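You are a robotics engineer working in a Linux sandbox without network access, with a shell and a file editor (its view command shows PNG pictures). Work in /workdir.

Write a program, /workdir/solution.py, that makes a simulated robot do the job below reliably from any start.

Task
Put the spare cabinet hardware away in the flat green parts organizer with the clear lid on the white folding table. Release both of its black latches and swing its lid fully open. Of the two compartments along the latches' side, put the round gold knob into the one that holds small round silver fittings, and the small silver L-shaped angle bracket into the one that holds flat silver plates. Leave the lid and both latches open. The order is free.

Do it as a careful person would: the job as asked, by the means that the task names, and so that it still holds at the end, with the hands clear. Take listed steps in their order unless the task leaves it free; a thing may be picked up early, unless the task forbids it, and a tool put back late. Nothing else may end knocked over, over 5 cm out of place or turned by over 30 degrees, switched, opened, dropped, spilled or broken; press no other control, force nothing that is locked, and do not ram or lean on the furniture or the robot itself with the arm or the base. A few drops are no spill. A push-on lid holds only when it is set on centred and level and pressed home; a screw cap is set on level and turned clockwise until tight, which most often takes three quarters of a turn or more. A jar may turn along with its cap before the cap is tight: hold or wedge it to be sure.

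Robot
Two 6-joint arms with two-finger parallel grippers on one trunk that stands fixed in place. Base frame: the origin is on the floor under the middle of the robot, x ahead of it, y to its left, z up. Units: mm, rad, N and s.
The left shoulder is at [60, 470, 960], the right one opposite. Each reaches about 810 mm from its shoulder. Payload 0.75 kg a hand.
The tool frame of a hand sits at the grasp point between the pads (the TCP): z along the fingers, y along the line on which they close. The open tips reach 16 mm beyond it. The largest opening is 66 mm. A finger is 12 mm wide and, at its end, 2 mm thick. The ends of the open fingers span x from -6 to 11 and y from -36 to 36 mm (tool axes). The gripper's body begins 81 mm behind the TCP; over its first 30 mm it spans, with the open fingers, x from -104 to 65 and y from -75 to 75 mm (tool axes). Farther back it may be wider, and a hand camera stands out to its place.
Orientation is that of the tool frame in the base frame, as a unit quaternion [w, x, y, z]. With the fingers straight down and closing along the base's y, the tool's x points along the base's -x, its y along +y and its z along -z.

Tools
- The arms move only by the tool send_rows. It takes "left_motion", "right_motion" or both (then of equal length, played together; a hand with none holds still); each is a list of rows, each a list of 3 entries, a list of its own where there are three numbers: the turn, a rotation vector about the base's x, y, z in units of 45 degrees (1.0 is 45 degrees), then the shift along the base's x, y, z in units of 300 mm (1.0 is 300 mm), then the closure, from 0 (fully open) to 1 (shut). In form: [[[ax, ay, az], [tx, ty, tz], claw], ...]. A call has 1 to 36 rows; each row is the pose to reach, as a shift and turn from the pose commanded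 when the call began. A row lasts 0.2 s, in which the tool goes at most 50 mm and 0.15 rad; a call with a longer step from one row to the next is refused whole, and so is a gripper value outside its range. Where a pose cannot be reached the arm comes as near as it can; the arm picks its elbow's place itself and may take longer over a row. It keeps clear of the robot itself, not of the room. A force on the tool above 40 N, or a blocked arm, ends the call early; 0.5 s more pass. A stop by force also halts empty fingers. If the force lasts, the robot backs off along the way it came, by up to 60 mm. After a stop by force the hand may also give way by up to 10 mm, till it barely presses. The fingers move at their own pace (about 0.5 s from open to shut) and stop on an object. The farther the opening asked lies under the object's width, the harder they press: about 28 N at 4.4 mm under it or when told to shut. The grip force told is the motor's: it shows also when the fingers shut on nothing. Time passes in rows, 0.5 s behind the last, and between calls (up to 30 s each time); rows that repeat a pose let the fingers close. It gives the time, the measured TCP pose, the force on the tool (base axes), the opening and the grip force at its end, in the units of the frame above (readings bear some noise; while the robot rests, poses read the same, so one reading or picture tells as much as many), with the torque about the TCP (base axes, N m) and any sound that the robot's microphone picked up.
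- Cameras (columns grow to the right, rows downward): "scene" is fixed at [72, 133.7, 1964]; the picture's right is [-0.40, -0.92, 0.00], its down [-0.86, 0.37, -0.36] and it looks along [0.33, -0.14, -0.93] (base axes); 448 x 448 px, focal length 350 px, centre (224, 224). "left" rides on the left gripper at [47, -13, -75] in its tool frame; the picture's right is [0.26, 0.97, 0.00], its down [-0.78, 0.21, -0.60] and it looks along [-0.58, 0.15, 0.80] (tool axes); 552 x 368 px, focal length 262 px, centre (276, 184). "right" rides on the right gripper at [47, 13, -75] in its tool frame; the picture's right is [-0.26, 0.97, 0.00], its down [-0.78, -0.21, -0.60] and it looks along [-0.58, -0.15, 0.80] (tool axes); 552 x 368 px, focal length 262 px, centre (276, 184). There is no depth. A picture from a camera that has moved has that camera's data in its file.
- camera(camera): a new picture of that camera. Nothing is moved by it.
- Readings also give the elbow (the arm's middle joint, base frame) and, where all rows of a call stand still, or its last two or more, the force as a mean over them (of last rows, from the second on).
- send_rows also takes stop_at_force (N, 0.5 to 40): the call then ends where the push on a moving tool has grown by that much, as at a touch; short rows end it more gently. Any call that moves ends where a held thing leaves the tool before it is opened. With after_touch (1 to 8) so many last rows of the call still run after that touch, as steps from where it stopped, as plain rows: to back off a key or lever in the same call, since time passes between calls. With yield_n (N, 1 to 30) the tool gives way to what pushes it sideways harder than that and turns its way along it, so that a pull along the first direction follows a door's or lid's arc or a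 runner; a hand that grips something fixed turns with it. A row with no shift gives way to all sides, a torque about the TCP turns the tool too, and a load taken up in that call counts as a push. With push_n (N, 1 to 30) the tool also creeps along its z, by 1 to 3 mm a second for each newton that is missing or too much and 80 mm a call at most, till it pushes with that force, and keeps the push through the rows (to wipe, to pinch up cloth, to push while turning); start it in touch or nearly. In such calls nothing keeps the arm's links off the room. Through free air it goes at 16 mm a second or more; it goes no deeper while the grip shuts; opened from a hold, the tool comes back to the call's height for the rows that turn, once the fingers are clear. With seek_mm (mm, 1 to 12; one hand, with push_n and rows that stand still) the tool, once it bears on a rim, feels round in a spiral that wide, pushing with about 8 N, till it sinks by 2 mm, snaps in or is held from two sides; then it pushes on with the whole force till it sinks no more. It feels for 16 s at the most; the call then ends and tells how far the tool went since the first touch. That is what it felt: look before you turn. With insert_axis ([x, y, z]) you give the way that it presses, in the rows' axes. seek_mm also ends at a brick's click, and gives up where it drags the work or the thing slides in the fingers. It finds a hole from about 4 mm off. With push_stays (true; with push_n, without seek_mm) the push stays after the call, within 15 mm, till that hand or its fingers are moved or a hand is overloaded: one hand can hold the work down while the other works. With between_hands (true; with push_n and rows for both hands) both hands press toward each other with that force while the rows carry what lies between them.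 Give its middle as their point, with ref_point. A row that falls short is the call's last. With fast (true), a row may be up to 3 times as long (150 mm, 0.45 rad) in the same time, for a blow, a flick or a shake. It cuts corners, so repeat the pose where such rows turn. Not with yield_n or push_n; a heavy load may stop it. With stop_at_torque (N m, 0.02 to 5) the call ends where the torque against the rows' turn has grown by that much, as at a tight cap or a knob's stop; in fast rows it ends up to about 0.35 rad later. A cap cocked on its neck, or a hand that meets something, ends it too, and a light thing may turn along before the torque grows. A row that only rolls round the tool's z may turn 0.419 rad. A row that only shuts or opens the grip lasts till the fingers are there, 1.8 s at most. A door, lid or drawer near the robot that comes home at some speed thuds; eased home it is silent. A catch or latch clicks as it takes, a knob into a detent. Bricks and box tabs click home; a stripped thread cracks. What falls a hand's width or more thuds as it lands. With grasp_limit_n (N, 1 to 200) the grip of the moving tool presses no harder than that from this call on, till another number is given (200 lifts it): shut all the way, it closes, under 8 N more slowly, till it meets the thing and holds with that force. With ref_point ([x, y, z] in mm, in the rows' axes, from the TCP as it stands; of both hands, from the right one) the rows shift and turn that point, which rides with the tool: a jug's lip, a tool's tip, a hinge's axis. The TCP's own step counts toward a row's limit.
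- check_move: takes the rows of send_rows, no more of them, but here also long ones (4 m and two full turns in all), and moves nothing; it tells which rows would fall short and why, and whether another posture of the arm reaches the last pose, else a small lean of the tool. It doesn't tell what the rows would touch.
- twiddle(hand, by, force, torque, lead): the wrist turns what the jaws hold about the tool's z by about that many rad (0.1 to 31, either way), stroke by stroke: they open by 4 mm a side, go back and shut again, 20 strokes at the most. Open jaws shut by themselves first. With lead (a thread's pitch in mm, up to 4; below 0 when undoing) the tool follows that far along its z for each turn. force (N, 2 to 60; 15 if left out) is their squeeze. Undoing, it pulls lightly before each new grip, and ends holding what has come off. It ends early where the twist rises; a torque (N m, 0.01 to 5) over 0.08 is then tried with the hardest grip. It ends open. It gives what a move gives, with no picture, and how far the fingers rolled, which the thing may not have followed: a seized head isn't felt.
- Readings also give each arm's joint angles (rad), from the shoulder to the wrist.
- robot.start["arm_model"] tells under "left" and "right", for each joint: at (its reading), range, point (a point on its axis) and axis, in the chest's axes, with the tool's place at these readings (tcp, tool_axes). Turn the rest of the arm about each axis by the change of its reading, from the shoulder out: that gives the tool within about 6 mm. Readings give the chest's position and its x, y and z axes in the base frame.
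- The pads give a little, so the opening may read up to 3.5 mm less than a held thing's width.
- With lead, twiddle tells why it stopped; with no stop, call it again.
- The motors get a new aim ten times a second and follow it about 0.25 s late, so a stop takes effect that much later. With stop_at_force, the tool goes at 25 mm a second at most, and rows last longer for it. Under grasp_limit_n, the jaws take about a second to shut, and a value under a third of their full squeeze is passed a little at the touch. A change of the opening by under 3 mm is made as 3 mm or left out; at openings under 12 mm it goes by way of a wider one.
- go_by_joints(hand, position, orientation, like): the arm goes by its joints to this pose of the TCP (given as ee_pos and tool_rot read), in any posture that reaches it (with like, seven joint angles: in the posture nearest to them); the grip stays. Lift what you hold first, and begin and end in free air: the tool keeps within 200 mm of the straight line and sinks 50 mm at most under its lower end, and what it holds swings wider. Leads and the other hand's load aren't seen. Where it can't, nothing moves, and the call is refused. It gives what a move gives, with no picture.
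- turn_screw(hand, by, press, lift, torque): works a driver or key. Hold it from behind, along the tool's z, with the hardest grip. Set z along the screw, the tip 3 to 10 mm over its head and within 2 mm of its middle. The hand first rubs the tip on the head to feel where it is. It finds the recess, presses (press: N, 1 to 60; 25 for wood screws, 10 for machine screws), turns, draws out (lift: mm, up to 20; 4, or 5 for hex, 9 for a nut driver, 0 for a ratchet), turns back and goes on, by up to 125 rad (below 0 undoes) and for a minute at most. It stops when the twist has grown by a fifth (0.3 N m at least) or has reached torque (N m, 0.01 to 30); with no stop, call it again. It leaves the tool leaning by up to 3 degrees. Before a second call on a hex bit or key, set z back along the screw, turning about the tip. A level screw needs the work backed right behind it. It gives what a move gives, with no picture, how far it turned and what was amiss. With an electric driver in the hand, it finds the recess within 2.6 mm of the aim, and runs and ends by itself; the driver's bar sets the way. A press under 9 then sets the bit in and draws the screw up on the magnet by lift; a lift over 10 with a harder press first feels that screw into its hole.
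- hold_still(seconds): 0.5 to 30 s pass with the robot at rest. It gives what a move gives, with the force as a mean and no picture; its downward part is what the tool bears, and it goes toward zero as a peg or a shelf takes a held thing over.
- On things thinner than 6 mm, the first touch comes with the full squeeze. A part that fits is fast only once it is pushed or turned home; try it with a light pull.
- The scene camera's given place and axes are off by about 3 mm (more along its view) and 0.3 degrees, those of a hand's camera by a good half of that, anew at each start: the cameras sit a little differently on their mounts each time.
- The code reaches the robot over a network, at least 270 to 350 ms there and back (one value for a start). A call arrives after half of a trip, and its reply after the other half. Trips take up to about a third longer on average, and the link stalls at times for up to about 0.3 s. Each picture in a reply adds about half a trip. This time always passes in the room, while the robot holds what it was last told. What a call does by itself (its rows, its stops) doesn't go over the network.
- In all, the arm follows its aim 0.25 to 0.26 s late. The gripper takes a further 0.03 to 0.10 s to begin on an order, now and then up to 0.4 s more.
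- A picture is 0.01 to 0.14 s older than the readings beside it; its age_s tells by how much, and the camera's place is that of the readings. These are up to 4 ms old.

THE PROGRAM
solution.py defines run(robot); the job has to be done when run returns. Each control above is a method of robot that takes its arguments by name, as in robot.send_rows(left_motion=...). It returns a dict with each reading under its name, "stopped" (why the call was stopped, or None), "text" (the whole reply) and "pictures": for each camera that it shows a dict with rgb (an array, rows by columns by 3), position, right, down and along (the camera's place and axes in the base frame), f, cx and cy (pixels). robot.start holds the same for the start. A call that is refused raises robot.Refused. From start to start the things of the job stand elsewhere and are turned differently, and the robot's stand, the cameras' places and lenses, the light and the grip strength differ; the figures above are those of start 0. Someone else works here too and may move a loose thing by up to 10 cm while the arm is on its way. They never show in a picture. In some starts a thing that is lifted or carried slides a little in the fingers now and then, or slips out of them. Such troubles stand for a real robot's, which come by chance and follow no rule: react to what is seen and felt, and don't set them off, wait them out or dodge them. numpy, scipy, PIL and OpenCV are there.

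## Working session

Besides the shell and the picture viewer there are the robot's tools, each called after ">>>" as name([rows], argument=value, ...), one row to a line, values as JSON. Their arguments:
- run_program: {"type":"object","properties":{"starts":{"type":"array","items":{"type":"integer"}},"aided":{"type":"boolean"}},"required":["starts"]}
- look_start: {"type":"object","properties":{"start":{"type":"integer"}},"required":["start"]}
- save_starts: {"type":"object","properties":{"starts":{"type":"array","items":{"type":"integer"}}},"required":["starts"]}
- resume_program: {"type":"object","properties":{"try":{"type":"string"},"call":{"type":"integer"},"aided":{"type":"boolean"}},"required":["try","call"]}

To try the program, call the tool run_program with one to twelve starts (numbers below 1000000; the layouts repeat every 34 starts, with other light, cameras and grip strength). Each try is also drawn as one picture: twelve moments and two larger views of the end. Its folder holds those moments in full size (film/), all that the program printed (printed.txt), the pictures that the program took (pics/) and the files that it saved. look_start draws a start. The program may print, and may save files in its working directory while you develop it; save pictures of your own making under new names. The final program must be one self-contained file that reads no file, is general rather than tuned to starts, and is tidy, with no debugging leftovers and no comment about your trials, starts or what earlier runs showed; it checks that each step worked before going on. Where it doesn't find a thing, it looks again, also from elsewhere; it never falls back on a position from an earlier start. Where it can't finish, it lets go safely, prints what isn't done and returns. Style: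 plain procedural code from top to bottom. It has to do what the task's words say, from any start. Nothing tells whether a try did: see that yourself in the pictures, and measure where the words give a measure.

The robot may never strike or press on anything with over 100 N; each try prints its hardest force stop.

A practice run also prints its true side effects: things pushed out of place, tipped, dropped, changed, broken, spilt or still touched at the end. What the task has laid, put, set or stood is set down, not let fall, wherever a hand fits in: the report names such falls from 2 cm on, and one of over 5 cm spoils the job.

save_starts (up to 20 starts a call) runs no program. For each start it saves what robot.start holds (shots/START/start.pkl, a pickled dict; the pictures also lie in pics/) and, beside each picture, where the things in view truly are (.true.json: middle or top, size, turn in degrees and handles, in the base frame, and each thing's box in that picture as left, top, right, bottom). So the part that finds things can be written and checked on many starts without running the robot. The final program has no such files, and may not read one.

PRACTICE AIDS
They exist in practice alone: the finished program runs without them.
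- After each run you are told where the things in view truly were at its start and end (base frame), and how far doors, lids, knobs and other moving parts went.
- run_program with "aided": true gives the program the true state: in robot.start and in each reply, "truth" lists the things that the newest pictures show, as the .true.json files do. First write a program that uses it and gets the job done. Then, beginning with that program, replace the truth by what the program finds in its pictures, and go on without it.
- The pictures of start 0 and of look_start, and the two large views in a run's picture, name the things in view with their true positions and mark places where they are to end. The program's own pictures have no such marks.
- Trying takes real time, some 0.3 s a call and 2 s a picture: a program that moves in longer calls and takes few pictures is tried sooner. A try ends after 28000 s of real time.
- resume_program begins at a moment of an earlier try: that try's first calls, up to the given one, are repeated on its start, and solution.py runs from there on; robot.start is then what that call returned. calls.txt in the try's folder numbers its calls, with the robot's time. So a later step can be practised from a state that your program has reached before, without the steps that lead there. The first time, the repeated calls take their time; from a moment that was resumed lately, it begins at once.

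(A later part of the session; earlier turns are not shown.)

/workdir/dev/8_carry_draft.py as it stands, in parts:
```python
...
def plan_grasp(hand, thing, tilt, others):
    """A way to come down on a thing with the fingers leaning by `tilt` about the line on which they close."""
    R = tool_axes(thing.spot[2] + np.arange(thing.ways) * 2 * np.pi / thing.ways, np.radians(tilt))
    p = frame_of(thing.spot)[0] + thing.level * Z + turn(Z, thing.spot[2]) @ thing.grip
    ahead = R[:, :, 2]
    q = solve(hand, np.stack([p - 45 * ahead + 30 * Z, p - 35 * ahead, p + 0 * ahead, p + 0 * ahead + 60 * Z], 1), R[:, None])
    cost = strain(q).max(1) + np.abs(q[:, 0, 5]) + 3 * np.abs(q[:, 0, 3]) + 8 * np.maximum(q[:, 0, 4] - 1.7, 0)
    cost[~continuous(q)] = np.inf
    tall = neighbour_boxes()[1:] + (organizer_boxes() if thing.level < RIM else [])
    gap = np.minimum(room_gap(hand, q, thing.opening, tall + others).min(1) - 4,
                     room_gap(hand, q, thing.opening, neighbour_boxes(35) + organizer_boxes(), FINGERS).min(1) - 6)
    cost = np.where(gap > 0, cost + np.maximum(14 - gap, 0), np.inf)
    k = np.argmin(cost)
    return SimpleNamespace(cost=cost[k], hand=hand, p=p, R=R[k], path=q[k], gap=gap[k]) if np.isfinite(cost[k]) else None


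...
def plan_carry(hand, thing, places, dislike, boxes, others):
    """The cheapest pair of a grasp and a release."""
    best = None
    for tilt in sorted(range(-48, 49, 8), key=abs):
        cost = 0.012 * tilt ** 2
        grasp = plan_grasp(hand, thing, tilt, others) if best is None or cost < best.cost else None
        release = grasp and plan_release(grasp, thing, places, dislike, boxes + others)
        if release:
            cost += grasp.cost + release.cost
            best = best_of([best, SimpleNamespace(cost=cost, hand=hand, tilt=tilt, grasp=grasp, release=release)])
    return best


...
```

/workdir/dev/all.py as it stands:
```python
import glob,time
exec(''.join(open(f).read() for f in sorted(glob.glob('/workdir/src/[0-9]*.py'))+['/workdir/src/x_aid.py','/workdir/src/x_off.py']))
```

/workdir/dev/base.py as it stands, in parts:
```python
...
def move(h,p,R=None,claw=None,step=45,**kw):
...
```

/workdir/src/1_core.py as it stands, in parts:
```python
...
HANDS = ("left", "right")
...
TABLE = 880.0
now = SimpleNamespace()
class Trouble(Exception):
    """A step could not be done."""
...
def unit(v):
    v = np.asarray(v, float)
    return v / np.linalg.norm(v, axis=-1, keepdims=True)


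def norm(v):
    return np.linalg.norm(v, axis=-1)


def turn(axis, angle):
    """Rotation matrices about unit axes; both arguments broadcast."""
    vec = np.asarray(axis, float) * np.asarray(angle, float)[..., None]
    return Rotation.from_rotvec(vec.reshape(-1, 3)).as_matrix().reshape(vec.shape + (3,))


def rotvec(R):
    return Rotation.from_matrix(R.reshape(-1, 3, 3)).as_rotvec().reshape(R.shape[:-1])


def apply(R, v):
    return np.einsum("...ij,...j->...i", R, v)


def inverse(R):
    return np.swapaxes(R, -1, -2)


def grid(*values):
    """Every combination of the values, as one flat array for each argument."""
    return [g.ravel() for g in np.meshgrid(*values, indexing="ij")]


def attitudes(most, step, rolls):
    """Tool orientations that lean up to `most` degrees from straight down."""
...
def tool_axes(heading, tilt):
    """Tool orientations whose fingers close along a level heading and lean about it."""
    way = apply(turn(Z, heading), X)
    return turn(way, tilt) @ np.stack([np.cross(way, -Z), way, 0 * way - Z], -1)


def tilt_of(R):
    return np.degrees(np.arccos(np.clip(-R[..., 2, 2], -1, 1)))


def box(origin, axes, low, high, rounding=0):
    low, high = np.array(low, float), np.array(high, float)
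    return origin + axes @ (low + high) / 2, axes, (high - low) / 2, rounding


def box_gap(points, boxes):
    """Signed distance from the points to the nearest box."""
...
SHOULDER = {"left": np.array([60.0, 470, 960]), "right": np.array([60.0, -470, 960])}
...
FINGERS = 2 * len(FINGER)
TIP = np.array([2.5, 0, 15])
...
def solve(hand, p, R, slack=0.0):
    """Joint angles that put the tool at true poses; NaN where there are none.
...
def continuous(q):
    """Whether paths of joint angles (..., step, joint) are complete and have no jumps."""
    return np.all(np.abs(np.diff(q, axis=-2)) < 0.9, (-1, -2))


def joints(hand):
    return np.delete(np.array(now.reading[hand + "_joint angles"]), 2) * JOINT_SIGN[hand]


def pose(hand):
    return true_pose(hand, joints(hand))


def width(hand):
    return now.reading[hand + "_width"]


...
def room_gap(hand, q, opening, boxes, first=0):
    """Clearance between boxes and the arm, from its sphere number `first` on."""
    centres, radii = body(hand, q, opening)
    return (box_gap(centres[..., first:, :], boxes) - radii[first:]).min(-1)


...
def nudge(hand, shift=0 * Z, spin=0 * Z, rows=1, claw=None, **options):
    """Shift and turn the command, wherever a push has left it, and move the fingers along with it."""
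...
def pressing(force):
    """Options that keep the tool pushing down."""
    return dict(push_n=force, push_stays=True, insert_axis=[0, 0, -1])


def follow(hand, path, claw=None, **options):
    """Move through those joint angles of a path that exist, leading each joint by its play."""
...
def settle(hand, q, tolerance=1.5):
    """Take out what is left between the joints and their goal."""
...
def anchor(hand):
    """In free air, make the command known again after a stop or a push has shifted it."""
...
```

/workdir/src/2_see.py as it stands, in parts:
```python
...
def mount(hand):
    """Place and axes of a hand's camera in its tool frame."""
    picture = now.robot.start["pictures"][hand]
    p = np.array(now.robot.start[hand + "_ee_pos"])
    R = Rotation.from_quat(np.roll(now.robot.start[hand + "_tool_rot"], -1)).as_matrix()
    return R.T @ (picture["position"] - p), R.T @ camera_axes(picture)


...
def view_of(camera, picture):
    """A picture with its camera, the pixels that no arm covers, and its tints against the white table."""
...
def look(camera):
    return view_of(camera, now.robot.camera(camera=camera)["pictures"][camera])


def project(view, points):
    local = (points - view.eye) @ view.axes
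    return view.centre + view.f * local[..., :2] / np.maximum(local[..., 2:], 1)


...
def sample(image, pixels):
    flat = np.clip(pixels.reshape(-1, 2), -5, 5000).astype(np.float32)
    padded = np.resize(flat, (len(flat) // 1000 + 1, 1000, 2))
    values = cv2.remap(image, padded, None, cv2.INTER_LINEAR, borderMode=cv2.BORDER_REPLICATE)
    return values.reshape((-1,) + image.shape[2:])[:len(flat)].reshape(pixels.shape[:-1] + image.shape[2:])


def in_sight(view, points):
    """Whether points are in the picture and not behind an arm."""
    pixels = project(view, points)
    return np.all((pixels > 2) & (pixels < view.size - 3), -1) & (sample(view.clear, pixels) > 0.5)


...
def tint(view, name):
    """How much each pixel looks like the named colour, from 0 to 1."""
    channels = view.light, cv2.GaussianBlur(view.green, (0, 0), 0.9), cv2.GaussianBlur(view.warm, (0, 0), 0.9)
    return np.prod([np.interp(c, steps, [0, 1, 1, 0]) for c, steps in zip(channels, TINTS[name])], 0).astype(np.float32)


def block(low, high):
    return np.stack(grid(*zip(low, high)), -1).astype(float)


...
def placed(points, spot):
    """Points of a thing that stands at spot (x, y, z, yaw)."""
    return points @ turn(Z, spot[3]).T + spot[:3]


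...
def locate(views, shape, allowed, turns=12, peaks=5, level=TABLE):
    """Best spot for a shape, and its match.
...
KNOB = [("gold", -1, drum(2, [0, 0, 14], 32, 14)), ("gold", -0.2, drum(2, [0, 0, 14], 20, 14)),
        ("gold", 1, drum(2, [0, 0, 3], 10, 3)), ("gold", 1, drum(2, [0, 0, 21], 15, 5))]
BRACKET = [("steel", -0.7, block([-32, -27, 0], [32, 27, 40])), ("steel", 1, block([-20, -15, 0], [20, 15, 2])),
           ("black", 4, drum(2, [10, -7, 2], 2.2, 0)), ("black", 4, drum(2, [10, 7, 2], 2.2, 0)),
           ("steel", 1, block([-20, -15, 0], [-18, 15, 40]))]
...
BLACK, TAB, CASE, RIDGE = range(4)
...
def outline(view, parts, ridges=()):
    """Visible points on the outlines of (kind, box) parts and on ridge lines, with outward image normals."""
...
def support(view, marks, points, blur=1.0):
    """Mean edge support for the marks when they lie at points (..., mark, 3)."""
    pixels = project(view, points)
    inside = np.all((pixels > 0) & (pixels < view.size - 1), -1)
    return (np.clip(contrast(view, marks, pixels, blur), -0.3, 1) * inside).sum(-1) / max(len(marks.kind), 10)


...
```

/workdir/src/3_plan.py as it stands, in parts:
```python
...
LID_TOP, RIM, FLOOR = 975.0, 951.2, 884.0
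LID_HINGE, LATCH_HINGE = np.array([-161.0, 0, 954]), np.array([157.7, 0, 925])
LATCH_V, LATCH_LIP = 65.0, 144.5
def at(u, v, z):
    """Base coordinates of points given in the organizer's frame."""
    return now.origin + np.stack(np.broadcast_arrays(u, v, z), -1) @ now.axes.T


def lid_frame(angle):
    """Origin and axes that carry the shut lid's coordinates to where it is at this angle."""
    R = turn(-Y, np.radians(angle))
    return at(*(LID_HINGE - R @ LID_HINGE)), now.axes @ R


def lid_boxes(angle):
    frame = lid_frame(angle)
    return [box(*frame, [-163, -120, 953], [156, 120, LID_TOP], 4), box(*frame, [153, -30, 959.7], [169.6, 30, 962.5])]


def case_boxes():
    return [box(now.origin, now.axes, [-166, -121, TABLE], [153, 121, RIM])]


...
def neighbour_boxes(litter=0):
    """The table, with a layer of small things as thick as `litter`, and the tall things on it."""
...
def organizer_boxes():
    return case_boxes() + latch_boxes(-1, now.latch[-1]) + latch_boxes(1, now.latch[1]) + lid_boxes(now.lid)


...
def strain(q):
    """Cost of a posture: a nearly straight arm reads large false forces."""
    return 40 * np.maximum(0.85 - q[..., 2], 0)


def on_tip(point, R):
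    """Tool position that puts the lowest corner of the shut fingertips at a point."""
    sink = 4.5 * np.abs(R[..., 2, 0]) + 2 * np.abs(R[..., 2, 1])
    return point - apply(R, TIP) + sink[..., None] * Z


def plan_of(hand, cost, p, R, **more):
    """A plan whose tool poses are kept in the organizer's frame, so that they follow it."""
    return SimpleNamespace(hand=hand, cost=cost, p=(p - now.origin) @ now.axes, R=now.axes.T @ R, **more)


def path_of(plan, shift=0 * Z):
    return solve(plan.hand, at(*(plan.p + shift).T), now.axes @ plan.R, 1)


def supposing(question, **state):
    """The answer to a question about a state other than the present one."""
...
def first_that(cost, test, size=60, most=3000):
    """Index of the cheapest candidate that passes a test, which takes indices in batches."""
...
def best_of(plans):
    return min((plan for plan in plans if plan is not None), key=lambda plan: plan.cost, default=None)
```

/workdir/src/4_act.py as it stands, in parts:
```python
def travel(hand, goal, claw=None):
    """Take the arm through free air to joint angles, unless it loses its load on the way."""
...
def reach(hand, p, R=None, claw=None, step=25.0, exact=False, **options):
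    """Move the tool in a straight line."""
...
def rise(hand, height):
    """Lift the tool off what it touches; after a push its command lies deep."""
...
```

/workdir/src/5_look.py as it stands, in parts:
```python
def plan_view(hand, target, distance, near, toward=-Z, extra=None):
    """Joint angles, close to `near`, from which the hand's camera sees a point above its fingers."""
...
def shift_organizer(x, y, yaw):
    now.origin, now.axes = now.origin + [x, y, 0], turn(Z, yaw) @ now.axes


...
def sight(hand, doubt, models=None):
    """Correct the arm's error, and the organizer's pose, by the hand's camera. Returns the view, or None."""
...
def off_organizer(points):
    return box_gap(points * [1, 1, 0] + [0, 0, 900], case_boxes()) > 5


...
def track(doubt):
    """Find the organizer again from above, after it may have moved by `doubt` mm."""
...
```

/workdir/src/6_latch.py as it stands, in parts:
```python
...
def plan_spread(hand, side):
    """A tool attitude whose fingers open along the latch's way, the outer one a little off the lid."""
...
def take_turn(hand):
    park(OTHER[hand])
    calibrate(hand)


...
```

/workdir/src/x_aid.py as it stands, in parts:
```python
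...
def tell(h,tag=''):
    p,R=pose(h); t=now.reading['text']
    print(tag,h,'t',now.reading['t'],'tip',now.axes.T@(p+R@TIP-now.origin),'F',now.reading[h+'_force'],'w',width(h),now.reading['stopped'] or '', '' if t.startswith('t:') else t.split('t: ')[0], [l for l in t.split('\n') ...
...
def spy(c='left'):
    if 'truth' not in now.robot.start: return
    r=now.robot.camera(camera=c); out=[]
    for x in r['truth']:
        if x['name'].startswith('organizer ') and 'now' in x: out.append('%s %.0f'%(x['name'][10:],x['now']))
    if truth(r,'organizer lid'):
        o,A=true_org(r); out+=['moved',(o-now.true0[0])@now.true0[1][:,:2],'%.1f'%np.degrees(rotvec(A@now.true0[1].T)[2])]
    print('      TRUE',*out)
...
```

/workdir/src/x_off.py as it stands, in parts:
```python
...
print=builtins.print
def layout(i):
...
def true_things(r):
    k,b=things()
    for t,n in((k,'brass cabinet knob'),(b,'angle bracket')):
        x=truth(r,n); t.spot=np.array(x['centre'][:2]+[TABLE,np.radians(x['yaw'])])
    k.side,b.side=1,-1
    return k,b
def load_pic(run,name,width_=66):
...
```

View /workdir/dev/m.png

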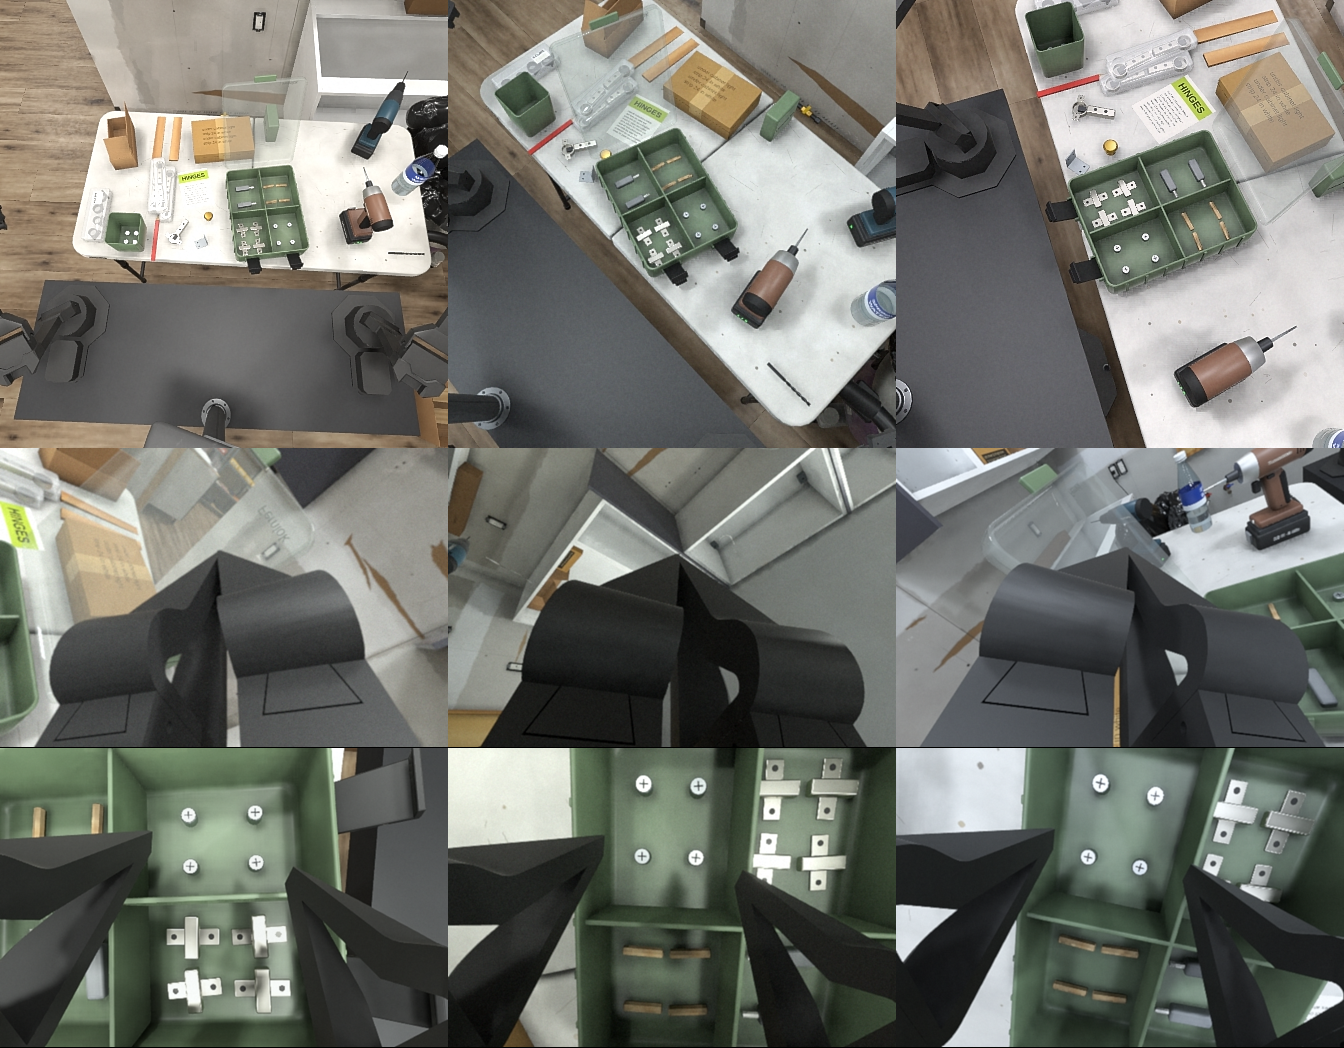

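```bash
cd /workdir && cat > src/7_lid.py <<'E'


# ---------------------------------------------------------------- the lid

TAB_PINCH, FULLY_OPEN = np.array([166.0, 0, 961]), 105


def on_lid(points, angles):
    """Where points (..., 3) of the shut lid are at each of the angles, as (..., angle, 3)."""
    return np.stack([origin + points @ axes.T for origin, axes in map(lid_frame, angles)], -2)


def lid_angle(view, angles):
    """The angle at which a picture shows the lid's tab; None if it shows it at none of them."""
    values, shifts = [], now.axes[:, 1] * np.arange(-8, 8.1, 2)[:, None, None]
    for angle in angles:
        marks = outline(view, [(TAB, lid_boxes(angle)[1])])
        values.append(support(view, marks, marks.points + shifts, 0.8).max() if len(marks.kind) > 25 else 0)
    note('lid angle', angles[np.argmax(values)], max(values))
    return angles[np.argmax(values)] if max(values) > 0.6 else None


def see_lid(hand, doubt):
    """Measure the lid's angle, from above or else with a hand's camera."""
    angles = np.arange(max(now.lid - doubt, 0), min(now.lid + doubt, FULLY_OPEN + 3), 0.5)
    angle = lid_angle(track(10), angles)
    for distance in (280, 380, 200):
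        if angle is None:
            target = on_lid(TAB_PINCH, [now.lid])[0]
            goal = plan_view(hand, target, distance, joints(hand), unit(target - SHOULDER[hand] - 400 * Z))
            if goal is not None:
                travel(hand, goal, 0)
                angle = lid_angle(look(hand), angles)
    return angle


def plan_lift(hand):
    """A way to pinch the lid's tab across its width and raise it.

    The hand is rolled, so that its fingers pass the tab's ends one after the other, each with room to spare.
    """
    tilt, roll, sense, steps = grid(np.arange(10, 65, 6), [-24, -18, 18, 24], [-1, 1], [0, 1, 2])
    out, across = now.axes[:, 0], now.axes[:, 1]
    R = turn(out, np.radians(roll)) @ tool_axes(np.arctan2(sense * across[1], sense * across[0]), np.radians(sense * tilt))
    stagger, back = 30 * R[:, :, 2] @ across, -R[:, None, :, 2]
    wide = -3.5 * (np.sign(stagger) * sense)[:, None, None] * R[:, None, :, 1]
    stagger = np.abs(stagger)[:, None, None]
    angles = np.linspace(0, [20, 28, 36], 6).T
    tab = np.array([on_lid(TAB_PINCH, row) for row in angles])[steps]
    p = tab - 2.5 * R[:, None, :, 0] + (5 - stagger) * back
    way_in = [70 * back + wide, (20 + 2 * stagger) * back + wide, (4 + 2 * stagger) * back + wide, 16 * back - wide, 6 * back - wide]
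    clear = p[:, -1:] + 18 * back + 22 * unit(tab[:, -1:] - at(*LID_HINGE))
    p = np.concatenate([p[:, :1] + shift for shift in way_in] + [p, clear], 1)
    q = solve(hand, p, R[:, None])
    cost = 0.008 * (tilt - 28) ** 2 + 0.3 * (24 - np.abs(roll)) + strain(q).max(1) + 4 * (2 - steps)
    cost += np.abs(q[:, 0, 5] - joints(hand)[5]) + 20 * np.maximum(apply(R, mount(hand)[1][:, 2])[:, 2] + 0.5, 0)
    k = np.flatnonzero(continuous(q))
    gap = np.minimum(room_gap(hand, q[k], 66, neighbour_boxes(45), FINGERS).min(1) - 8,
                     room_gap(hand, q[k, :6], 66, case_boxes() + lid_boxes(0), FINGERS).min(1) - 6)
    if not np.any(gap > 0):
        return None
    cost[k] += np.where(gap > 0, np.maximum(12 - gap, 0), np.inf)
    k = k[np.argmin(cost[k])]
    return plan_of(hand, cost[k], p[k], R[k], last=angles[steps[k], -1], tilt=tilt[k], roll=roll[k])


def lift(plan):
    """Pinch the tab, raise it and let it go."""
    hand = plan.hand
    travel(hand, path_of(plan)[0], 0)
    if sight(hand, 6) is None:
        return
    follow(hand, path_of(plan)[1:2])
    sight(hand, 2)
    path = path_of(plan)
    settle(hand, path[1])
    tell(hand, 'over tab')
    follow(hand, path[2:6])
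    tell(hand, 'at tab')
    spy(hand)
    p, R = pose(hand)
    held = (at(*plan.p[5]) - p) @ R[:, 2] < 8
    if held:
        grip(hand, 0, grasp_limit_n=16)
        held = 44 < width(hand) < 62
        tell(hand, 'pinch')
    if held:
        follow(hand, path[6:-1])
        tell(hand, 'raised')
        now.lid = plan.last
    grip(hand, 66, grasp_limit_n=200)
    follow(hand, path[-1:] if held else path[3::-1])
    spy(hand)


def plan_swing(hand):
    """A way to push the partly open lid on to its stop, from inside with the shut fingertips."""
    angles = np.linspace(now.lid - 9, FULLY_OPEN - 1, 9)
    R = attitudes(120, 15, 6)
    k, u, v, share = grid(range(len(R)), [70, 120], [-85, 0, 85], [0, 0.5, 1])
    keep = tilt_of(R)[k] > 40
    k, u, v, share = k[keep], u[keep], v[keep], share[keep]
    R = turn(-now.axes[:, 1], np.radians(share[:, None] * (angles - angles[-1]))) @ R[k, None]
    into = (R[..., 2] * np.array([lid_frame(angle)[1][:, 2] for angle in angles])).sum(-1)
    keep = into.min(1) > -0.05
    R, u, v = R[keep], u[keep], v[keep]
    tips = on_lid(np.stack([u, v, 0 * u + 950], -1), angles)
    tips = np.concatenate([tips[:, :1] - 60 * R[:, :1, :, 2], tips], 1)
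    R = np.concatenate([R[:, :1], R], 1)
    p = tips - apply(R, TIP)
    q = solve(hand, p, R)
    cost = 0.2 * (120 - u) + 0.05 * np.abs(v) + strain(q).max(1) + 3 * norm(np.diff(q, axis=1)).sum(1)
    cost += 2 * norm(q[:, 0] - joints(hand)) + 0.1 * np.maximum(150 - (tips - 215 * R[..., 2])[..., 0].min(1), 0)
    cost[~continuous(q)] = np.inf

    def clear(i):
        gap = room_gap(hand, q[i], 0, neighbour_boxes(45) + case_boxes()).min(1) - 15
        gap = np.minimum(gap, room_gap(hand, q[i, :2], 0, lid_boxes(now.lid)).min(1) - 20)
        for step, angle in enumerate(angles):
            gap = np.minimum(gap, room_gap(hand, q[i, step + 1], 0, lid_boxes(angle), FINGERS) - 10)
        return gap > 0

    k = first_that(cost, clear, most=1200)
    return None if k is None else plan_of(hand, cost[k], p[k], R[k], u=u[k], v=v[k])


def swing(plan):
    hand, path = plan.hand, path_of(plan)
    travel(hand, path[0], 1)
    if follow(hand, path[1:]):
        settle(hand, path[-1], 4)
    p, R = pose(hand)
    tip = (p + R @ TIP - at(*LID_HINGE)) @ now.axes
    now.lid = np.clip(np.degrees(np.arctan2(tip[2], tip[0])) + 3, now.lid, FULLY_OPEN)
    tell(hand, 'swung %.1f' % np.degrees(np.arctan2(tip[2], tip[0])))
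    spy('scene')
    anchor(hand)
    reach(hand, p - 45 * lid_frame(now.lid)[1][:, 2] - 30 * R[:, 2])


def open_lid():
    """Raise the lid by its tab and push it over, until it is seen to be fully open."""
    for _ in range(8):
        planner, step = (plan_lift, lift) if now.lid < 12 else (plan_swing, swing)
        plan = best_of(planner(hand) for hand in HANDS)
        if plan is None:
            make_room()
            continue
        note(step.__name__, plan.hand, plan.cost, *[(k, getattr(plan, k)) for k in ('tilt', 'roll', 'last', 'u', 'v') if hasattr(plan, k)])
        take_turn(plan.hand)
        step(plan)
        angle = see_lid(plan.hand, 45)
        now.lid = min(now.lid if angle is None else angle, FULLY_OPEN)
        if now.lid >= FULLY_OPEN - 3:
            return
        if now.lid < 12:
            make_room()
    raise Trouble("the lid doesn't open")
E
cat > src/8_carry.py <<'E'


# ---------------------------------------------------------------- the knob and the bracket

def loose_things():
    """The two things to put away: their looks, their bounds, and where and how they are pinched."""
    knob = SimpleNamespace(name="knob", shape=KNOB, turns=1, low=np.array([-13, -13, 0]), high=np.array([13, 13, 27]),
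                           grip=np.array([0, 0, 23]), ways=24, width=31, opening=56, rest=6, spot=None, side=1)
    bracket = SimpleNamespace(name="bracket", shape=BRACKET, turns=12, low=np.array([-20, -15, 0]), high=np.array([20, 15, 40]),
                              grip=np.array([-19, 0, 27]), ways=2, width=2, opening=28, rest=12, spot=None, side=-1)
    return [knob, bracket]


def thing_box(thing):
    return box(thing.spot[:3], turn(Z, thing.spot[3]), thing.low, thing.high)


def other_things(thing):
    return [thing_box(other) for other in now.things if other is not thing and other.spot is not None]


def standing(thing, spot):
    """The thing as it would be at another spot."""
    return SimpleNamespace(**{**vars(thing), "spot": spot})


def spot_in(view, thing, radius):
    """Look for a thing in a picture, within a radius of where it was. Returns whether it is found."""
    level = TABLE if thing.spot is None else thing.spot[2]

    def allowed(points):
        near = True if thing.spot is None else norm(points[..., :2] - thing.spot[:2]) < radius
        return near & (points[..., 0] > now.edge - 15) & (off_organizer(points) | (level > TABLE))

    spot, area = locate([view], thing.shape, allowed, thing.turns, 8, level)
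    note('spot', thing.name, spot, area)
    if area > 170:
        thing.spot = spot if thing.turns > 1 or thing.spot is None else np.append(spot[:3], thing.spot[3])
    return area > 170


def find(thing, view):
    """Find a thing in a scene picture, or else by sweeping the table with the hands' cameras."""
    if spot_in(view, thing, 130):
        return
    places = [] if thing.spot is None else [thing.spot[:3]] * 2
    places += [np.array([now.edge + x, y, TABLE]) for y in (200, 380, 20, -160, -340, -520) for x in (70, 230)]
    for k, place in enumerate(places):
        hand = "left" if place[1] > -60 else "right"
        take_turn(hand)
        goal = plan_view(hand, place, 230 + 60 * (k % 2), joints(hand))
        if goal is not None:
            travel(hand, goal, 0)
            if spot_in(look(hand), thing, 2000):
                return
    raise Trouble(f"the {thing.name} isn't found")


def plan_grasp(hand, thing, tilt, others):
    """A way to come down on a thing with the fingers leaning by `tilt` about the line on which they close."""
    heading, lean = grid(np.arange(thing.ways) * 2 * np.pi / thing.ways, [0, -12, 12])
    R = tool_axes(thing.spot[3] + heading, np.radians(tilt)) @ turn(X, np.radians(lean))
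    back = -R[:, :, 2]
    p = placed(thing.grip, thing.spot) + np.stack([50 * back + 25 * Z, 40 * back, 0 * back, 0 * back + 55 * Z], 1)
    q = solve(hand, p, R[:, None])
    cost = strain(q).max(1) + np.abs(q[:, 0, 5]) + 3 * np.abs(q[:, 0, 3]) + 8 * np.maximum(q[:, 0, 4] - 1.7, 0)
    k = np.flatnonzero(continuous(q))
    tall = neighbour_boxes()[1:] + (organizer_boxes() if thing.spot[2] == TABLE else [])
    gap = np.minimum(room_gap(hand, q[k], thing.opening, tall + others).min(1) - 4,
                     room_gap(hand, q[k], thing.opening, neighbour_boxes(35) + organizer_boxes(), FINGERS).min(1) - 6)
    if not np.any(gap > 0):
        return None
    cost[k] += np.where(gap > 0, np.maximum(14 - gap, 0), np.inf) + 0.7 * np.abs(lean[k])
    k = k[np.argmin(cost[k])]
    return SimpleNamespace(cost=cost[k], hand=hand, p=p[k], R=R[k])


def plan_release(grasp, thing, goal, others):
    """A way to set a grasped thing down upright on one of a goal's places."""
    hand, boxes = grasp.hand, goal.boxes + others
    corners = block(thing.low + 3 * Z, thing.high) @ turn(Z, thing.spot[3]).T
    k, yaw = grid(range(len(goal.places)), np.radians(np.arange(0, 360, 15)))
    spin, places = turn(Z, yaw), goal.places[k]
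    R = spin @ grasp.R
    back = np.array([45, 20, 0])[:, None] * (Z - R[:, None, :, 2])
    p = (places + apply(spin, placed(thing.grip, thing.spot) - thing.spot[:3]))[:, None] + back
    q = solve(hand, p, R[:, None])
    cost = goal.dislike[k] + strain(q).max(1) + np.abs(q[:, 0, 5]) + 3 * np.abs(q[:, 0, 3])
    cost[~continuous(q)] = np.inf
    held = (places[:, None] + corners @ inverse(spin))[:, None] + back[:, :, None]

    def clear(i):
        return ((room_gap(hand, q[i], thing.width + 14, boxes).min(1) > 7) & (box_gap(held[i], boxes).min((1, 2)) > 9)
                & (room_gap(hand, q[i], thing.width + 14, neighbour_boxes(35) + goal.below, FINGERS).min(1) > 8))

    k = first_that(cost, clear)
    return None if k is None else plan_of(hand, cost[k], p[k], R[k], spot=np.append(places[k], thing.spot[3] + yaw[k]))


def plan_carry(thing, goal, others):
    """The cheapest pair of a grasp and a release."""
    best = None
    for tilt in sorted(range(-48, 49, 8), key=abs):
        for hand in HANDS:
            cost = 0.012 * tilt ** 2
            grasp = plan_grasp(hand, thing, tilt, others) if best is None or cost < best.cost else None
            release = grasp and plan_release(grasp, thing, goal, others)
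            if release:
                cost += grasp.cost + release.cost
                best = best_of([best, SimpleNamespace(cost=cost, hand=hand, grasp=grasp, release=release, tilt=tilt)])
    return best


def compartment(thing):
    """The goal of setting a thing into its compartment, if may be beside what lies there."""
    u, v, drop = grid([-24, 0, 24], [-14, 0, 14], [0, 10, 24])
    walls = [([-166, -121], [3, 121]), ([3, -3], [153, 3]), ([3, 111], [153, 121]), ([3, -121], [153, -111]),
             ([146, -121], [153, 121])]
    walls = [box(now.origin, now.axes, low + [TABLE], high + [RIM]) for low, high in walls]
    return SimpleNamespace(places=at(74.5 + u, 57 * thing.side + v, FLOOR + thing.rest + drop), below=[],
                           dislike=0.2 * np.hypot(u, v) + 0.05 * drop ** 2 + 0.03 * np.abs(u * v),
                           boxes=walls + organizer_boxes()[1:] + neighbour_boxes()[1:])


def lid_top():
    """The goal of setting a thing on the shut lid, where both hands get at it."""
    places = at(*grid(np.arange(-120, 101, 30), np.arange(-84, 85, 28), [LID_TOP]))
    dislike = np.max([norm(places - SHOULDER[hand]) for hand in HANDS], 0) / 3
    return SimpleNamespace(places=places, dislike=dislike - dislike.min(), boxes=neighbour_boxes()[1:], below=organizer_boxes())


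def table_place(place):
    return SimpleNamespace(places=place[None], dislike=np.zeros(1), boxes=organizer_boxes() + neighbour_boxes()[1:], below=[])


def pick(thing, grasp):
    """Close in on a thing by the hand's camera, pinch it and lift it. Returns whether it is in the hand."""
    hand, planned = grasp.hand, thing.spot

    def path():
        spin = turn(Z, thing.spot[3] - planned[3])
        return solve(hand, (grasp.p - planned[:3]) @ spin.T + thing.spot[:3], spin @ grasp.R, 1)

    travel(hand, path()[0], 1 - thing.opening / 66)
    for step in (1, 2):
        if not spot_in(look(hand), thing, 110 if step == 1 else 25):
            find(thing, track(4))
            return False
        if norm(thing.spot[:3] - planned[:3]) > 14 or np.cos(thing.spot[3] - planned[3]) < 0.93 or np.isnan(path()).any():
            return False
        if step == 2:
            settle(hand, path()[1])
        follow(hand, np.linspace(joints(hand), path()[step], 3)[1:])
        settle(hand, path()[step], 2.5)
    tell(hand, 'at thing')
    grip(hand, 0)
    tell(hand, 'gripped')
    now.loaded[hand], there = True, pose(hand)
    follow(hand, path()[3:])
    now.loaded[hand] &= holds(hand, thing, there)
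    if not now.loaded[hand]:
        anchor(hand)
        follow(hand, path()[2:3])
        grip(hand, thing.opening)
        follow(hand, path()[1::-1])
    return now.loaded[hand]


def holds(hand, thing, grasp_pose):
    """Whether a thing has come up with the hand: it fills the fingers, or looks as it did when it was pinched."""
    if thing.width > 6:
        return width(hand) > 8
    view, (p, R), (place, axes) = look(hand), grasp_pose, mount(hand)
    view.eye, view.axes = p + R @ place, R @ axes
    _, area = locate([view], thing.shape, lambda points: norm(points[..., :2] - thing.spot[:2]) < 20, thing.turns, 2, thing.spot[2])
    note('holds', area)
    return area > 80


def put(thing, release):
    """Take the held thing to its place and let go of it there. Returns whether it got there."""
    hand = release.hand
    travel(hand, path_of(release)[0])
    if now.loaded[hand] and release.spot[2] > TABLE:
        sight(hand, 2)
    path = path_of(release)
    for q in path:
        if now.loaded[hand] and follow(hand, q[None]):
            settle(hand, q, 2.5)
    arrived, now.loaded[hand] = now.loaded[hand], False
    tell(hand, 'put')
    if arrived:
        grip(hand, max(thing.width, width(hand)) + 14)
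        thing.spot = release.spot
    anchor(hand)
    follow(hand, path[1::-1] if arrived else joints(hand)[None])
    spy(hand)
    return arrived


def carry(thing, goal_of):
    """Take a thing to a goal. Returns False if no hand can."""
    for _ in range(8):
        plan = plan_carry(thing, goal_of(), other_things(thing))
        if plan is None:
            return False
        note('carry', thing.name, plan.hand, plan.cost, plan.tilt, plan.release.spot)
        take_turn(plan.hand)
        if pick(thing, plan.grasp):
            if put(thing, plan.release):
                return True
            find(thing, track(4))
    raise Trouble(f"the {thing.name} can't be picked up")
E
cat > src/9a_room.py <<'E'


# ---------------------------------------------------------------- making room

GYRATION = 125.0
OPEN = dict(lid=FULLY_OPEN, latch={-1: 60, 1: 60})


def offset_to(origin, axes):
    """Shift, and turn in degrees, from the organizer's pose to another one."""
    return origin - now.origin, np.degrees(rotvec(axes @ now.axes.T)[2])


def plan_drag(hand, origin, axes):
    """A point by which a hand can draw the organizer toward a pose: on the shut lid, or else on a divider."""
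    if now.lid < 12:
        u, v, z = grid(np.arange(-125, 126, 25), np.arange(-90, 91, 30), [LID_TOP])
        R = attitudes(40, 10, 8)
        i, k = grid(range(len(u)), range(len(R)))
        R = R[k]
    else:
        u, v, z = np.array([[u, 0, 926] for u in (-70, -35, 35, 70, 110)] + [[-2, v, 926] for v in (-75, -35, 35, 75)]).T
        i, tilt, sense = grid(range(len(u)), np.radians(np.arange(-40, 41, 10)), [0, np.pi])
        R = tool_axes(rotvec(now.axes)[2] + sense + np.pi / 2 * (v[i] == 0), tilt)
    shift, yaw = offset_to(origin, axes)
    start = at(u, v, z)
    way, arm = origin + np.stack([u, v, z], -1) @ axes.T - start, start - at(0, 0, z)
    spin = np.cross(arm, way)[:, 2] / (GYRATION ** 2 + norm(arm) ** 2)
    slide = way - spin[:, None] * np.cross(Z, arm)
    cost = np.hypot(norm(slide - shift), GYRATION * (spin - np.radians(yaw))) - 0.03 * (arm * unit(way + 1e-6)).sum(-1)
    cost[np.minimum(start, start + way)[:, 0] < now.edge + 15] = np.inf
    p = on_tip(np.stack([start + 55 * Z, start, start + way, start + way + 55 * Z], 1)[i], R[:, None])
    q = solve(hand, p, R[:, None])
    cost = cost[i] + 0.004 * tilt_of(R) ** 2 + strain(q).max(1) + np.abs(q[:, 0, 5] - joints(hand)[5])
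    cost[~continuous(q)] = np.inf
    k = first_that(cost, lambda j: (room_gap(hand, q[j], 30, neighbour_boxes()).min(1) > 18)
                   & (room_gap(hand, q[j, :2], 30, organizer_boxes(), FINGERS).min(1) > 10))
    return None if k is None else plan_of(hand, cost[k], p[k], R[k], way=way[i[k]], slide=slide[i[k]], spin=spin[i[k]])


def drag(plan):
    """Press on the lid, or pinch a divider, and move the hand until it has gone the planned way."""
    hand, shut = plan.hand, now.lid < 12
    options = pressing(9) if shut else {}
    travel(hand, path_of(plan)[0], 1 if shut else 1 - 30 / 66)
    follow(hand, path_of(plan, 4 * Z)[1:2])
    nudge(hand, rows=6, claw=1, **options)
    goal = pose(hand)[0] + plan.way
    tell(hand, 'drag')
    for _ in range(4):
        left = (goal - pose(hand)[0]) * [1, 1, 0]
        if norm(left) < 2.5 or not nudge(hand, left, rows=int(norm(left) / 8) + 2, **options):
            break
    tell(hand, 'dragged')
    if not shut:
        nudge(hand, rows=2, claw=1 - 30 / 66)
    shift_organizer(*plan.slide[:2], plan.spin)
    rise(hand, 55)


def slide(origin, axes):
    """Slide the organizer over the table to a pose."""
    for _ in range(5):
        shift, yaw = offset_to(origin, axes)
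        note('slide left', shift @ now.axes, yaw)
        plan = best_of(plan_drag(hand, origin, axes) for hand in HANDS) if norm(shift) > 5 or abs(yaw) > 2.5 else None
        if plan is None:
            return
        take_turn(plan.hand)
        drag(plan)
        track(8)
        spy('scene')


def cost_of(plans):
    plan = best_of(plans)
    return np.inf if plan is None else plan.cost


def standing_costs():
    """Costs of the organizer's pose as such: near the tall things, the table's edge, or far from its home."""
    rim = at(*grid(np.arange(-166, 175, 17), np.arange(-121, 122, 22), [900, 960]))
    gap = box_gap(rim, neighbour_boxes()[1:]).min()
    yield np.inf if gap < 4 else max(14 - gap, 0)
    lid = on_lid(np.stack(grid(np.arange(-160, 170, 12), np.arange(-120, 121, 12), [LID_TOP]), -1), [FULLY_OPEN])
    gap = box_gap(lid, neighbour_boxes()[1:]).min()
    yield 1.2 * max(22 - gap, 0) + 6 * max(8 - gap, 0)
    yield 3 * max(now.edge + 75 - now.origin[0], 0)
    shift, yaw = offset_to(*now.home)
    yield 0.5 * max(norm(shift) - 30, 0) + max(abs(yaw) - 15, 0)


def release_cost(thing):
    """Least cost of setting a thing into its compartment, wherever it may come from."""
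    best = np.inf
    for tilt in (0, 16, -16, 32, -32, 40, -40):
        for hand in HANDS:
            cost = 0.012 * tilt ** 2 + 25 * (norm(thing.spot[:3] - SHOULDER[hand]) > 640)
            if cost < best:
                grasp = SimpleNamespace(hand=hand, R=tool_axes(thing.spot[3], np.radians(tilt)))
                best = min(best, cost + cost_of([plan_release(grasp, thing, compartment(thing), [])]))
    return best


def working_costs():
    """Costs of the steps that are left, with the organizer where it stands."""
    yield from standing_costs()
    for side in now.latch:
        if now.latch[side] < 45:
            yield 2 * max(now.edge - 12 - at(130, side * LATCH_V, 0)[0], 0)
            yield cost_of(plan_spread(hand, side) for hand in HANDS)
    if now.lid < 12:
        yield cost_of(plan_lift(hand) for hand in HANDS)
    for thing in now.things:
        yield supposing(lambda: release_cost(thing), **OPEN)
    if now.lid < FULLY_OPEN - 3:
        yield supposing(lambda: 0.2 * cost_of(plan_swing(hand) for hand in HANDS), lid=max(now.lid, 20))


def best_pose(costs):
    """The pose near its home at which some costs, and that of sliding the organizer there, are least."""
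    def total(origin, axes, bound):
        shift, yaw = offset_to(origin, axes)
        value = 12 * (origin is not now.origin) + 0.12 * norm(shift) + 0.4 * abs(yaw)

        def add_up(value=value):
            for cost in costs():
                value += cost
                if value >= bound:
                    break
            return value

        return value if value >= bound else supposing(add_up, origin=origin, axes=axes)

    best = total(now.origin, now.axes, np.inf), now.origin, now.axes
    rounds = [(grid([0, 22, 38, 56], np.arange(0, 360, 45), [0, -14, 14, -28, 28]), now.home),
              (grid([0, 9], np.arange(0, 360, 60), [0, -6, 6]), None)]
    for moves, centre in rounds:
        origin, axes = centre or best[1:]
        for distance, heading, yaw in sorted(zip(*moves), key=lambda move: abs(move[2])):
            if distance or not heading:
                trial = origin + distance * turn(Z, np.radians(heading)) @ axes[:, 0], turn(Z, np.radians(yaw)) @ axes
                best = min(best, (total(*trial, best[0]), *trial), key=lambda found: found[0])
    note('best pose', best[0], (best[1] - now.home[0]) @ now.home[1], np.degrees(rotvec(best[2] @ now.home[1].T)[2]))
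    return best[1:]


def bare_places(view):
    """Places on the table, and how far the picture is from showing bare table round each."""
    x, y = np.meshgrid(np.arange(now.edge - 20, 700, 3.0), np.arange(-700, 700, 3.0))
    points = np.stack([x, y, 0 * x + TABLE], -1)
    pixels = project(view, points)
    light = sample(view.light, pixels)
    rough = np.abs(cv2.GaussianBlur(light, (0, 0), 0.7) - cv2.GaussianBlur(light, (0, 0), 4))
    marked = np.maximum(1 - sample(tint(view, "white"), pixels) * in_sight(view, points), np.clip(rough / 0.06 - 0.5, 0, 1))
    disc = cv2.getStructuringElement(cv2.MORPH_ELLIPSE, (21, 21)).astype(np.float32)
    marked = cv2.filter2D(marked.astype(np.float32), -1, disc / disc.sum())
    return points[::5, ::5].reshape(-1, 3), marked[::5, ::5].ravel()


def delivery_cost(thing, others, final):
    """Cost of putting a thing away once the organizer is in its final state, which must leave the thing alone."""
    def question():
        corners = placed(block(thing.low, thing.high), thing.spot)
        if thing.spot[2] > TABLE or box_gap(corners, case_boxes()).min() < 14:
            return np.inf
        return cost_of([plan_carry(thing, compartment(thing), others)])

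    return supposing(question, **final)


def better_place(thing, view, final):
    """A bare place on the table from which a thing can be put away."""
    places, marked = bare_places(view)
    others = other_things(thing)
    room = np.minimum(box_gap(places + 70 * Z, organizer_boxes()), box_gap(places + 20 * Z, others) - 10)
    room = np.minimum(room, supposing(lambda: box_gap(places + 70 * Z, organizer_boxes()), **final))
    over = supposing(lambda: box_gap(places + 220 * Z, organizer_boxes() + neighbour_boxes()[1:]), **final)
    reach_ = np.min([norm(places - SHOULDER[hand]) for hand in HANDS], 0)
    cost = (150 * marked + 0.5 * np.maximum(70 - room, 0) + 0.3 * np.maximum(110 - over, 0) + 0.3 * np.maximum(reach_ - 520, 0)
            + 0.4 * np.maximum(now.edge + 65 - places[:, 0], 0) + 0.03 * norm(places - thing.spot[:3]))
    cost[(marked > 0.2) | (room < 40) | (places[:, 0] < now.edge + 35)] = np.inf
    best = np.inf, None
    for _ in range(14):
        k = np.argmin(cost)
        if cost[k] >= best[0]:
            break
        yaws = (0, np.pi / 2)[:min(thing.turns, 2)]
        value = cost[k] + min(delivery_cost(standing(thing, np.append(places[k], yaw)), others, final) for yaw in yaws)
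        value += 25 * (plan_carry(thing, table_place(places[k]), others) is None)
        best = min(best, (value, places[k]), key=lambda found: found[0])
        cost[norm(places - places[k]) < 50] = np.inf
    note('better place', thing.name, *best)
    return best


def back_off(thing):
    """Slide the organizer away from a thing that it keeps the hands from."""
    def costs():
        yield next(standing_costs())
        yield np.inf if box_gap(placed(block(thing.low, thing.high), thing.spot), case_boxes()).min() < 10 else 0
        if now.lid < 12:
            yield 2 * cost_of(plan_grasp(hand, thing, tilt, other_things(thing)) for hand in HANDS for tilt in (0, -16, 16))
        else:
            yield from standing_costs()
            yield cost_of([plan_carry(thing, compartment(thing), other_things(thing))])

    slide(*best_pose(costs))


def clear_away(thing, final):
    """Move a thing that would be in the organizer's way, or out of reach, to a better place."""
    for _ in range(4):
        cost = delivery_cost(thing, other_things(thing), final)
        note('delivery', thing.name, cost)
        if cost < 50:
            return
        value, place = better_place(thing, track(4), final)
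        if value >= cost:
            return
        if not carry(thing, lambda: table_place(place)) and (thing.spot[2] > TABLE or not carry(thing, lid_top)):
            back_off(thing)


def make_room():
    """Bring the organizer, and the things beside it, to where the steps that are left can be done."""
    view = track(8)
    for thing in now.things:
        find(thing, view)
    origin, axes = best_pose(working_costs)
    if now.lid < 12:
        for thing in now.things:
            clear_away(thing, dict(origin=origin, axes=axes, **OPEN))
    slide(origin, axes)
E
cat > dev/p9.py <<'E'
exec(open('/workdir/dev/all.py').read())
import sys
def note(*a): out.append(' '.join('%.0f'%x if isinstance(x,(float,np.floating)) else str(np.round(x).astype(int).tolist()) if isinstance(x,np.ndarray) else str(x) for x in a))
for i in map(int,sys.argv[1:]):
    r=layout(i); out=['%2d'%i]; t=time.time(); now.things=true_things(r); now.home=now.origin,now.axes
    view=view_of('scene',now.robot.start['pictures']['scene'])
    o,A=best_pose(working_costs); out.append(str(supposing(lambda:[round(float(c)) if c<999 else 999 for c in working_costs()],origin=o,axes=A))+' %.0fs'%(time.time()-t))
    final=dict(origin=o,axes=A,**OPEN)
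    for th in now.things:
        c=delivery_cost(th,other_things(th),final); out.append('%s %.0f'%(th.name,c))
        if c>=50:
            v,pl=better_place(th,view,final)
            if pl is not None and v<c:
                p=plan_carry(th,table_place(pl),other_things(th))
                out.append('direct' if p else 'lid' if plan_carry(th,lid_top(),other_things(th)) else 'STUCK'); th.spot=p.release.spot if p else np.append(pl,0)
    print(' | '.join(out),'%.0fs'%(time.time()-t),flush=True)
E
sed -i 's/    k,b=things()/    k,b=loose_things()/; s/    return k,b$/    return [k,b]/' src/x_off.py
export OMP_NUM_THREADS=1 OPENBLAS_NUM_THREADS=1; (timeout 570 python dev/p9.py 25 19 7 1 22 16 3 > /tmp/a.log 2>&1 & timeout 570 python dev/p9.py 6 11 2 28 14 13 26 > /tmp/b.log 2>&1; wait); cat /tmp/a.log /tmp/b.log
```

```text
25 | best pose 12 [0, 0, 0] 0 | [0, 0, 0, 0, 0, 4, 0, 2, 1, 0, 0, 4] 1s | knob 28 | bracket 11 1s
19 | best pose 38 [25, 16, 0] 0 | [0, 0, 0, 0, 0, 8, 0, 3, 2, 0, 4, 5] 11s | knob 0 | bracket inf | better place bracket 15 [529, 455, 880] | direct 11s
 7 | best pose 91 [-2, -29, 0] -14 | [0, 0, 0, 0, 0, 3, 0, 13, 2, 31, 16, 4] 23s | knob inf | better place knob 73 [349, 140, 880] | direct | bracket 14 31s
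 1 | best pose 54 [47, 0, 0] 6 | [0, 0, 0, 8, 0, 11, 0, 3, 2, 0, 4, 5] 8s | knob 4 | bracket 6 8s
22 | best pose 99 [-27, -27, 0] -14 | [0, 0, 0, 4, 0, 3, 0, 17, 2, 31, 16, 4] 15s | knob inf | better place knob inf None | bracket inf | better place bracket 72 [569, 305, 880] | direct 24s
16 | best pose 90 [31, 19, 0] 0 | [0, 0, 0, 3, 0, 30, 0, 13, 3, 6, 16, 3] 12s | knob 18 | bracket inf | better place bracket 40 [519, 245, 880] | direct 14s
 3 | best pose 115 [0, 56, 0] 34 | [0, 6, 0, 32, 0, 16, 0, 3, 16, 0, 5, 5] 13s | knob 30 | bracket inf | better place bracket 32 [574, -595, 880] | direct 17s
 6 | best pose 12 [0, 0, 0] 0 | [0, 0, 0, 0, 0, 2, 0, 4, 1, 0, 0, 4] 1s | knob 0 | bracket 1 1s
11 | best pose 57 [2, -31, 0] -14 | [0, 0, 0, 0, 0, 3, 0, 8, 1, 16, 1, 5] 23s | knob inf | better place knob 21 [449, 530, 880] | direct | bracket inf | better place bracket 12 [539, 500, 880] | direct 30s
 2 | best pose 112 [29, 36, 0] 14 | [0, 4, 0, 8, 0, 32, 0, 11, 3, 16, 10, 5] 13s | knob 18 | bracket 33 14s
28 | best pose 129 [-22, -9, 0] -28 | [0, 0, 0, 13, 0, 15, 0, 38, 4, 26, 4, 3] 8s | knob inf | better place knob 49 [554, 350, 880] | direct | bracket 31 13s
14 | best pose 45 [18, 24, 0] 8 | [0, 0, 0, 0, 0, 11, 0, 3, 2, 0, 5, 5] 14s | knob inf | better place knob 10 [544, 455, 880] | direct | bracket inf | better place bracket 28 [454, 260, 880] | direct 19s
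13 | best pose 110 [0, -38, 0] -20 | [0, 0, 0, 9, 0, 4, 0, 17, 4, 31, 16, 4] 20s | knob inf | better place knob 43 [349, 110, 880] | direct | bracket 19 29s
26 | best pose inf [0, 0, 0] 0 | [1, 0, 0, 0, 0, 999, 0, 68, 999, 56, 26, 999] 7s | knob inf | better place knob 80 [299, -160, 880] | lid | bracket inf | better place bracket inf None 23s
```

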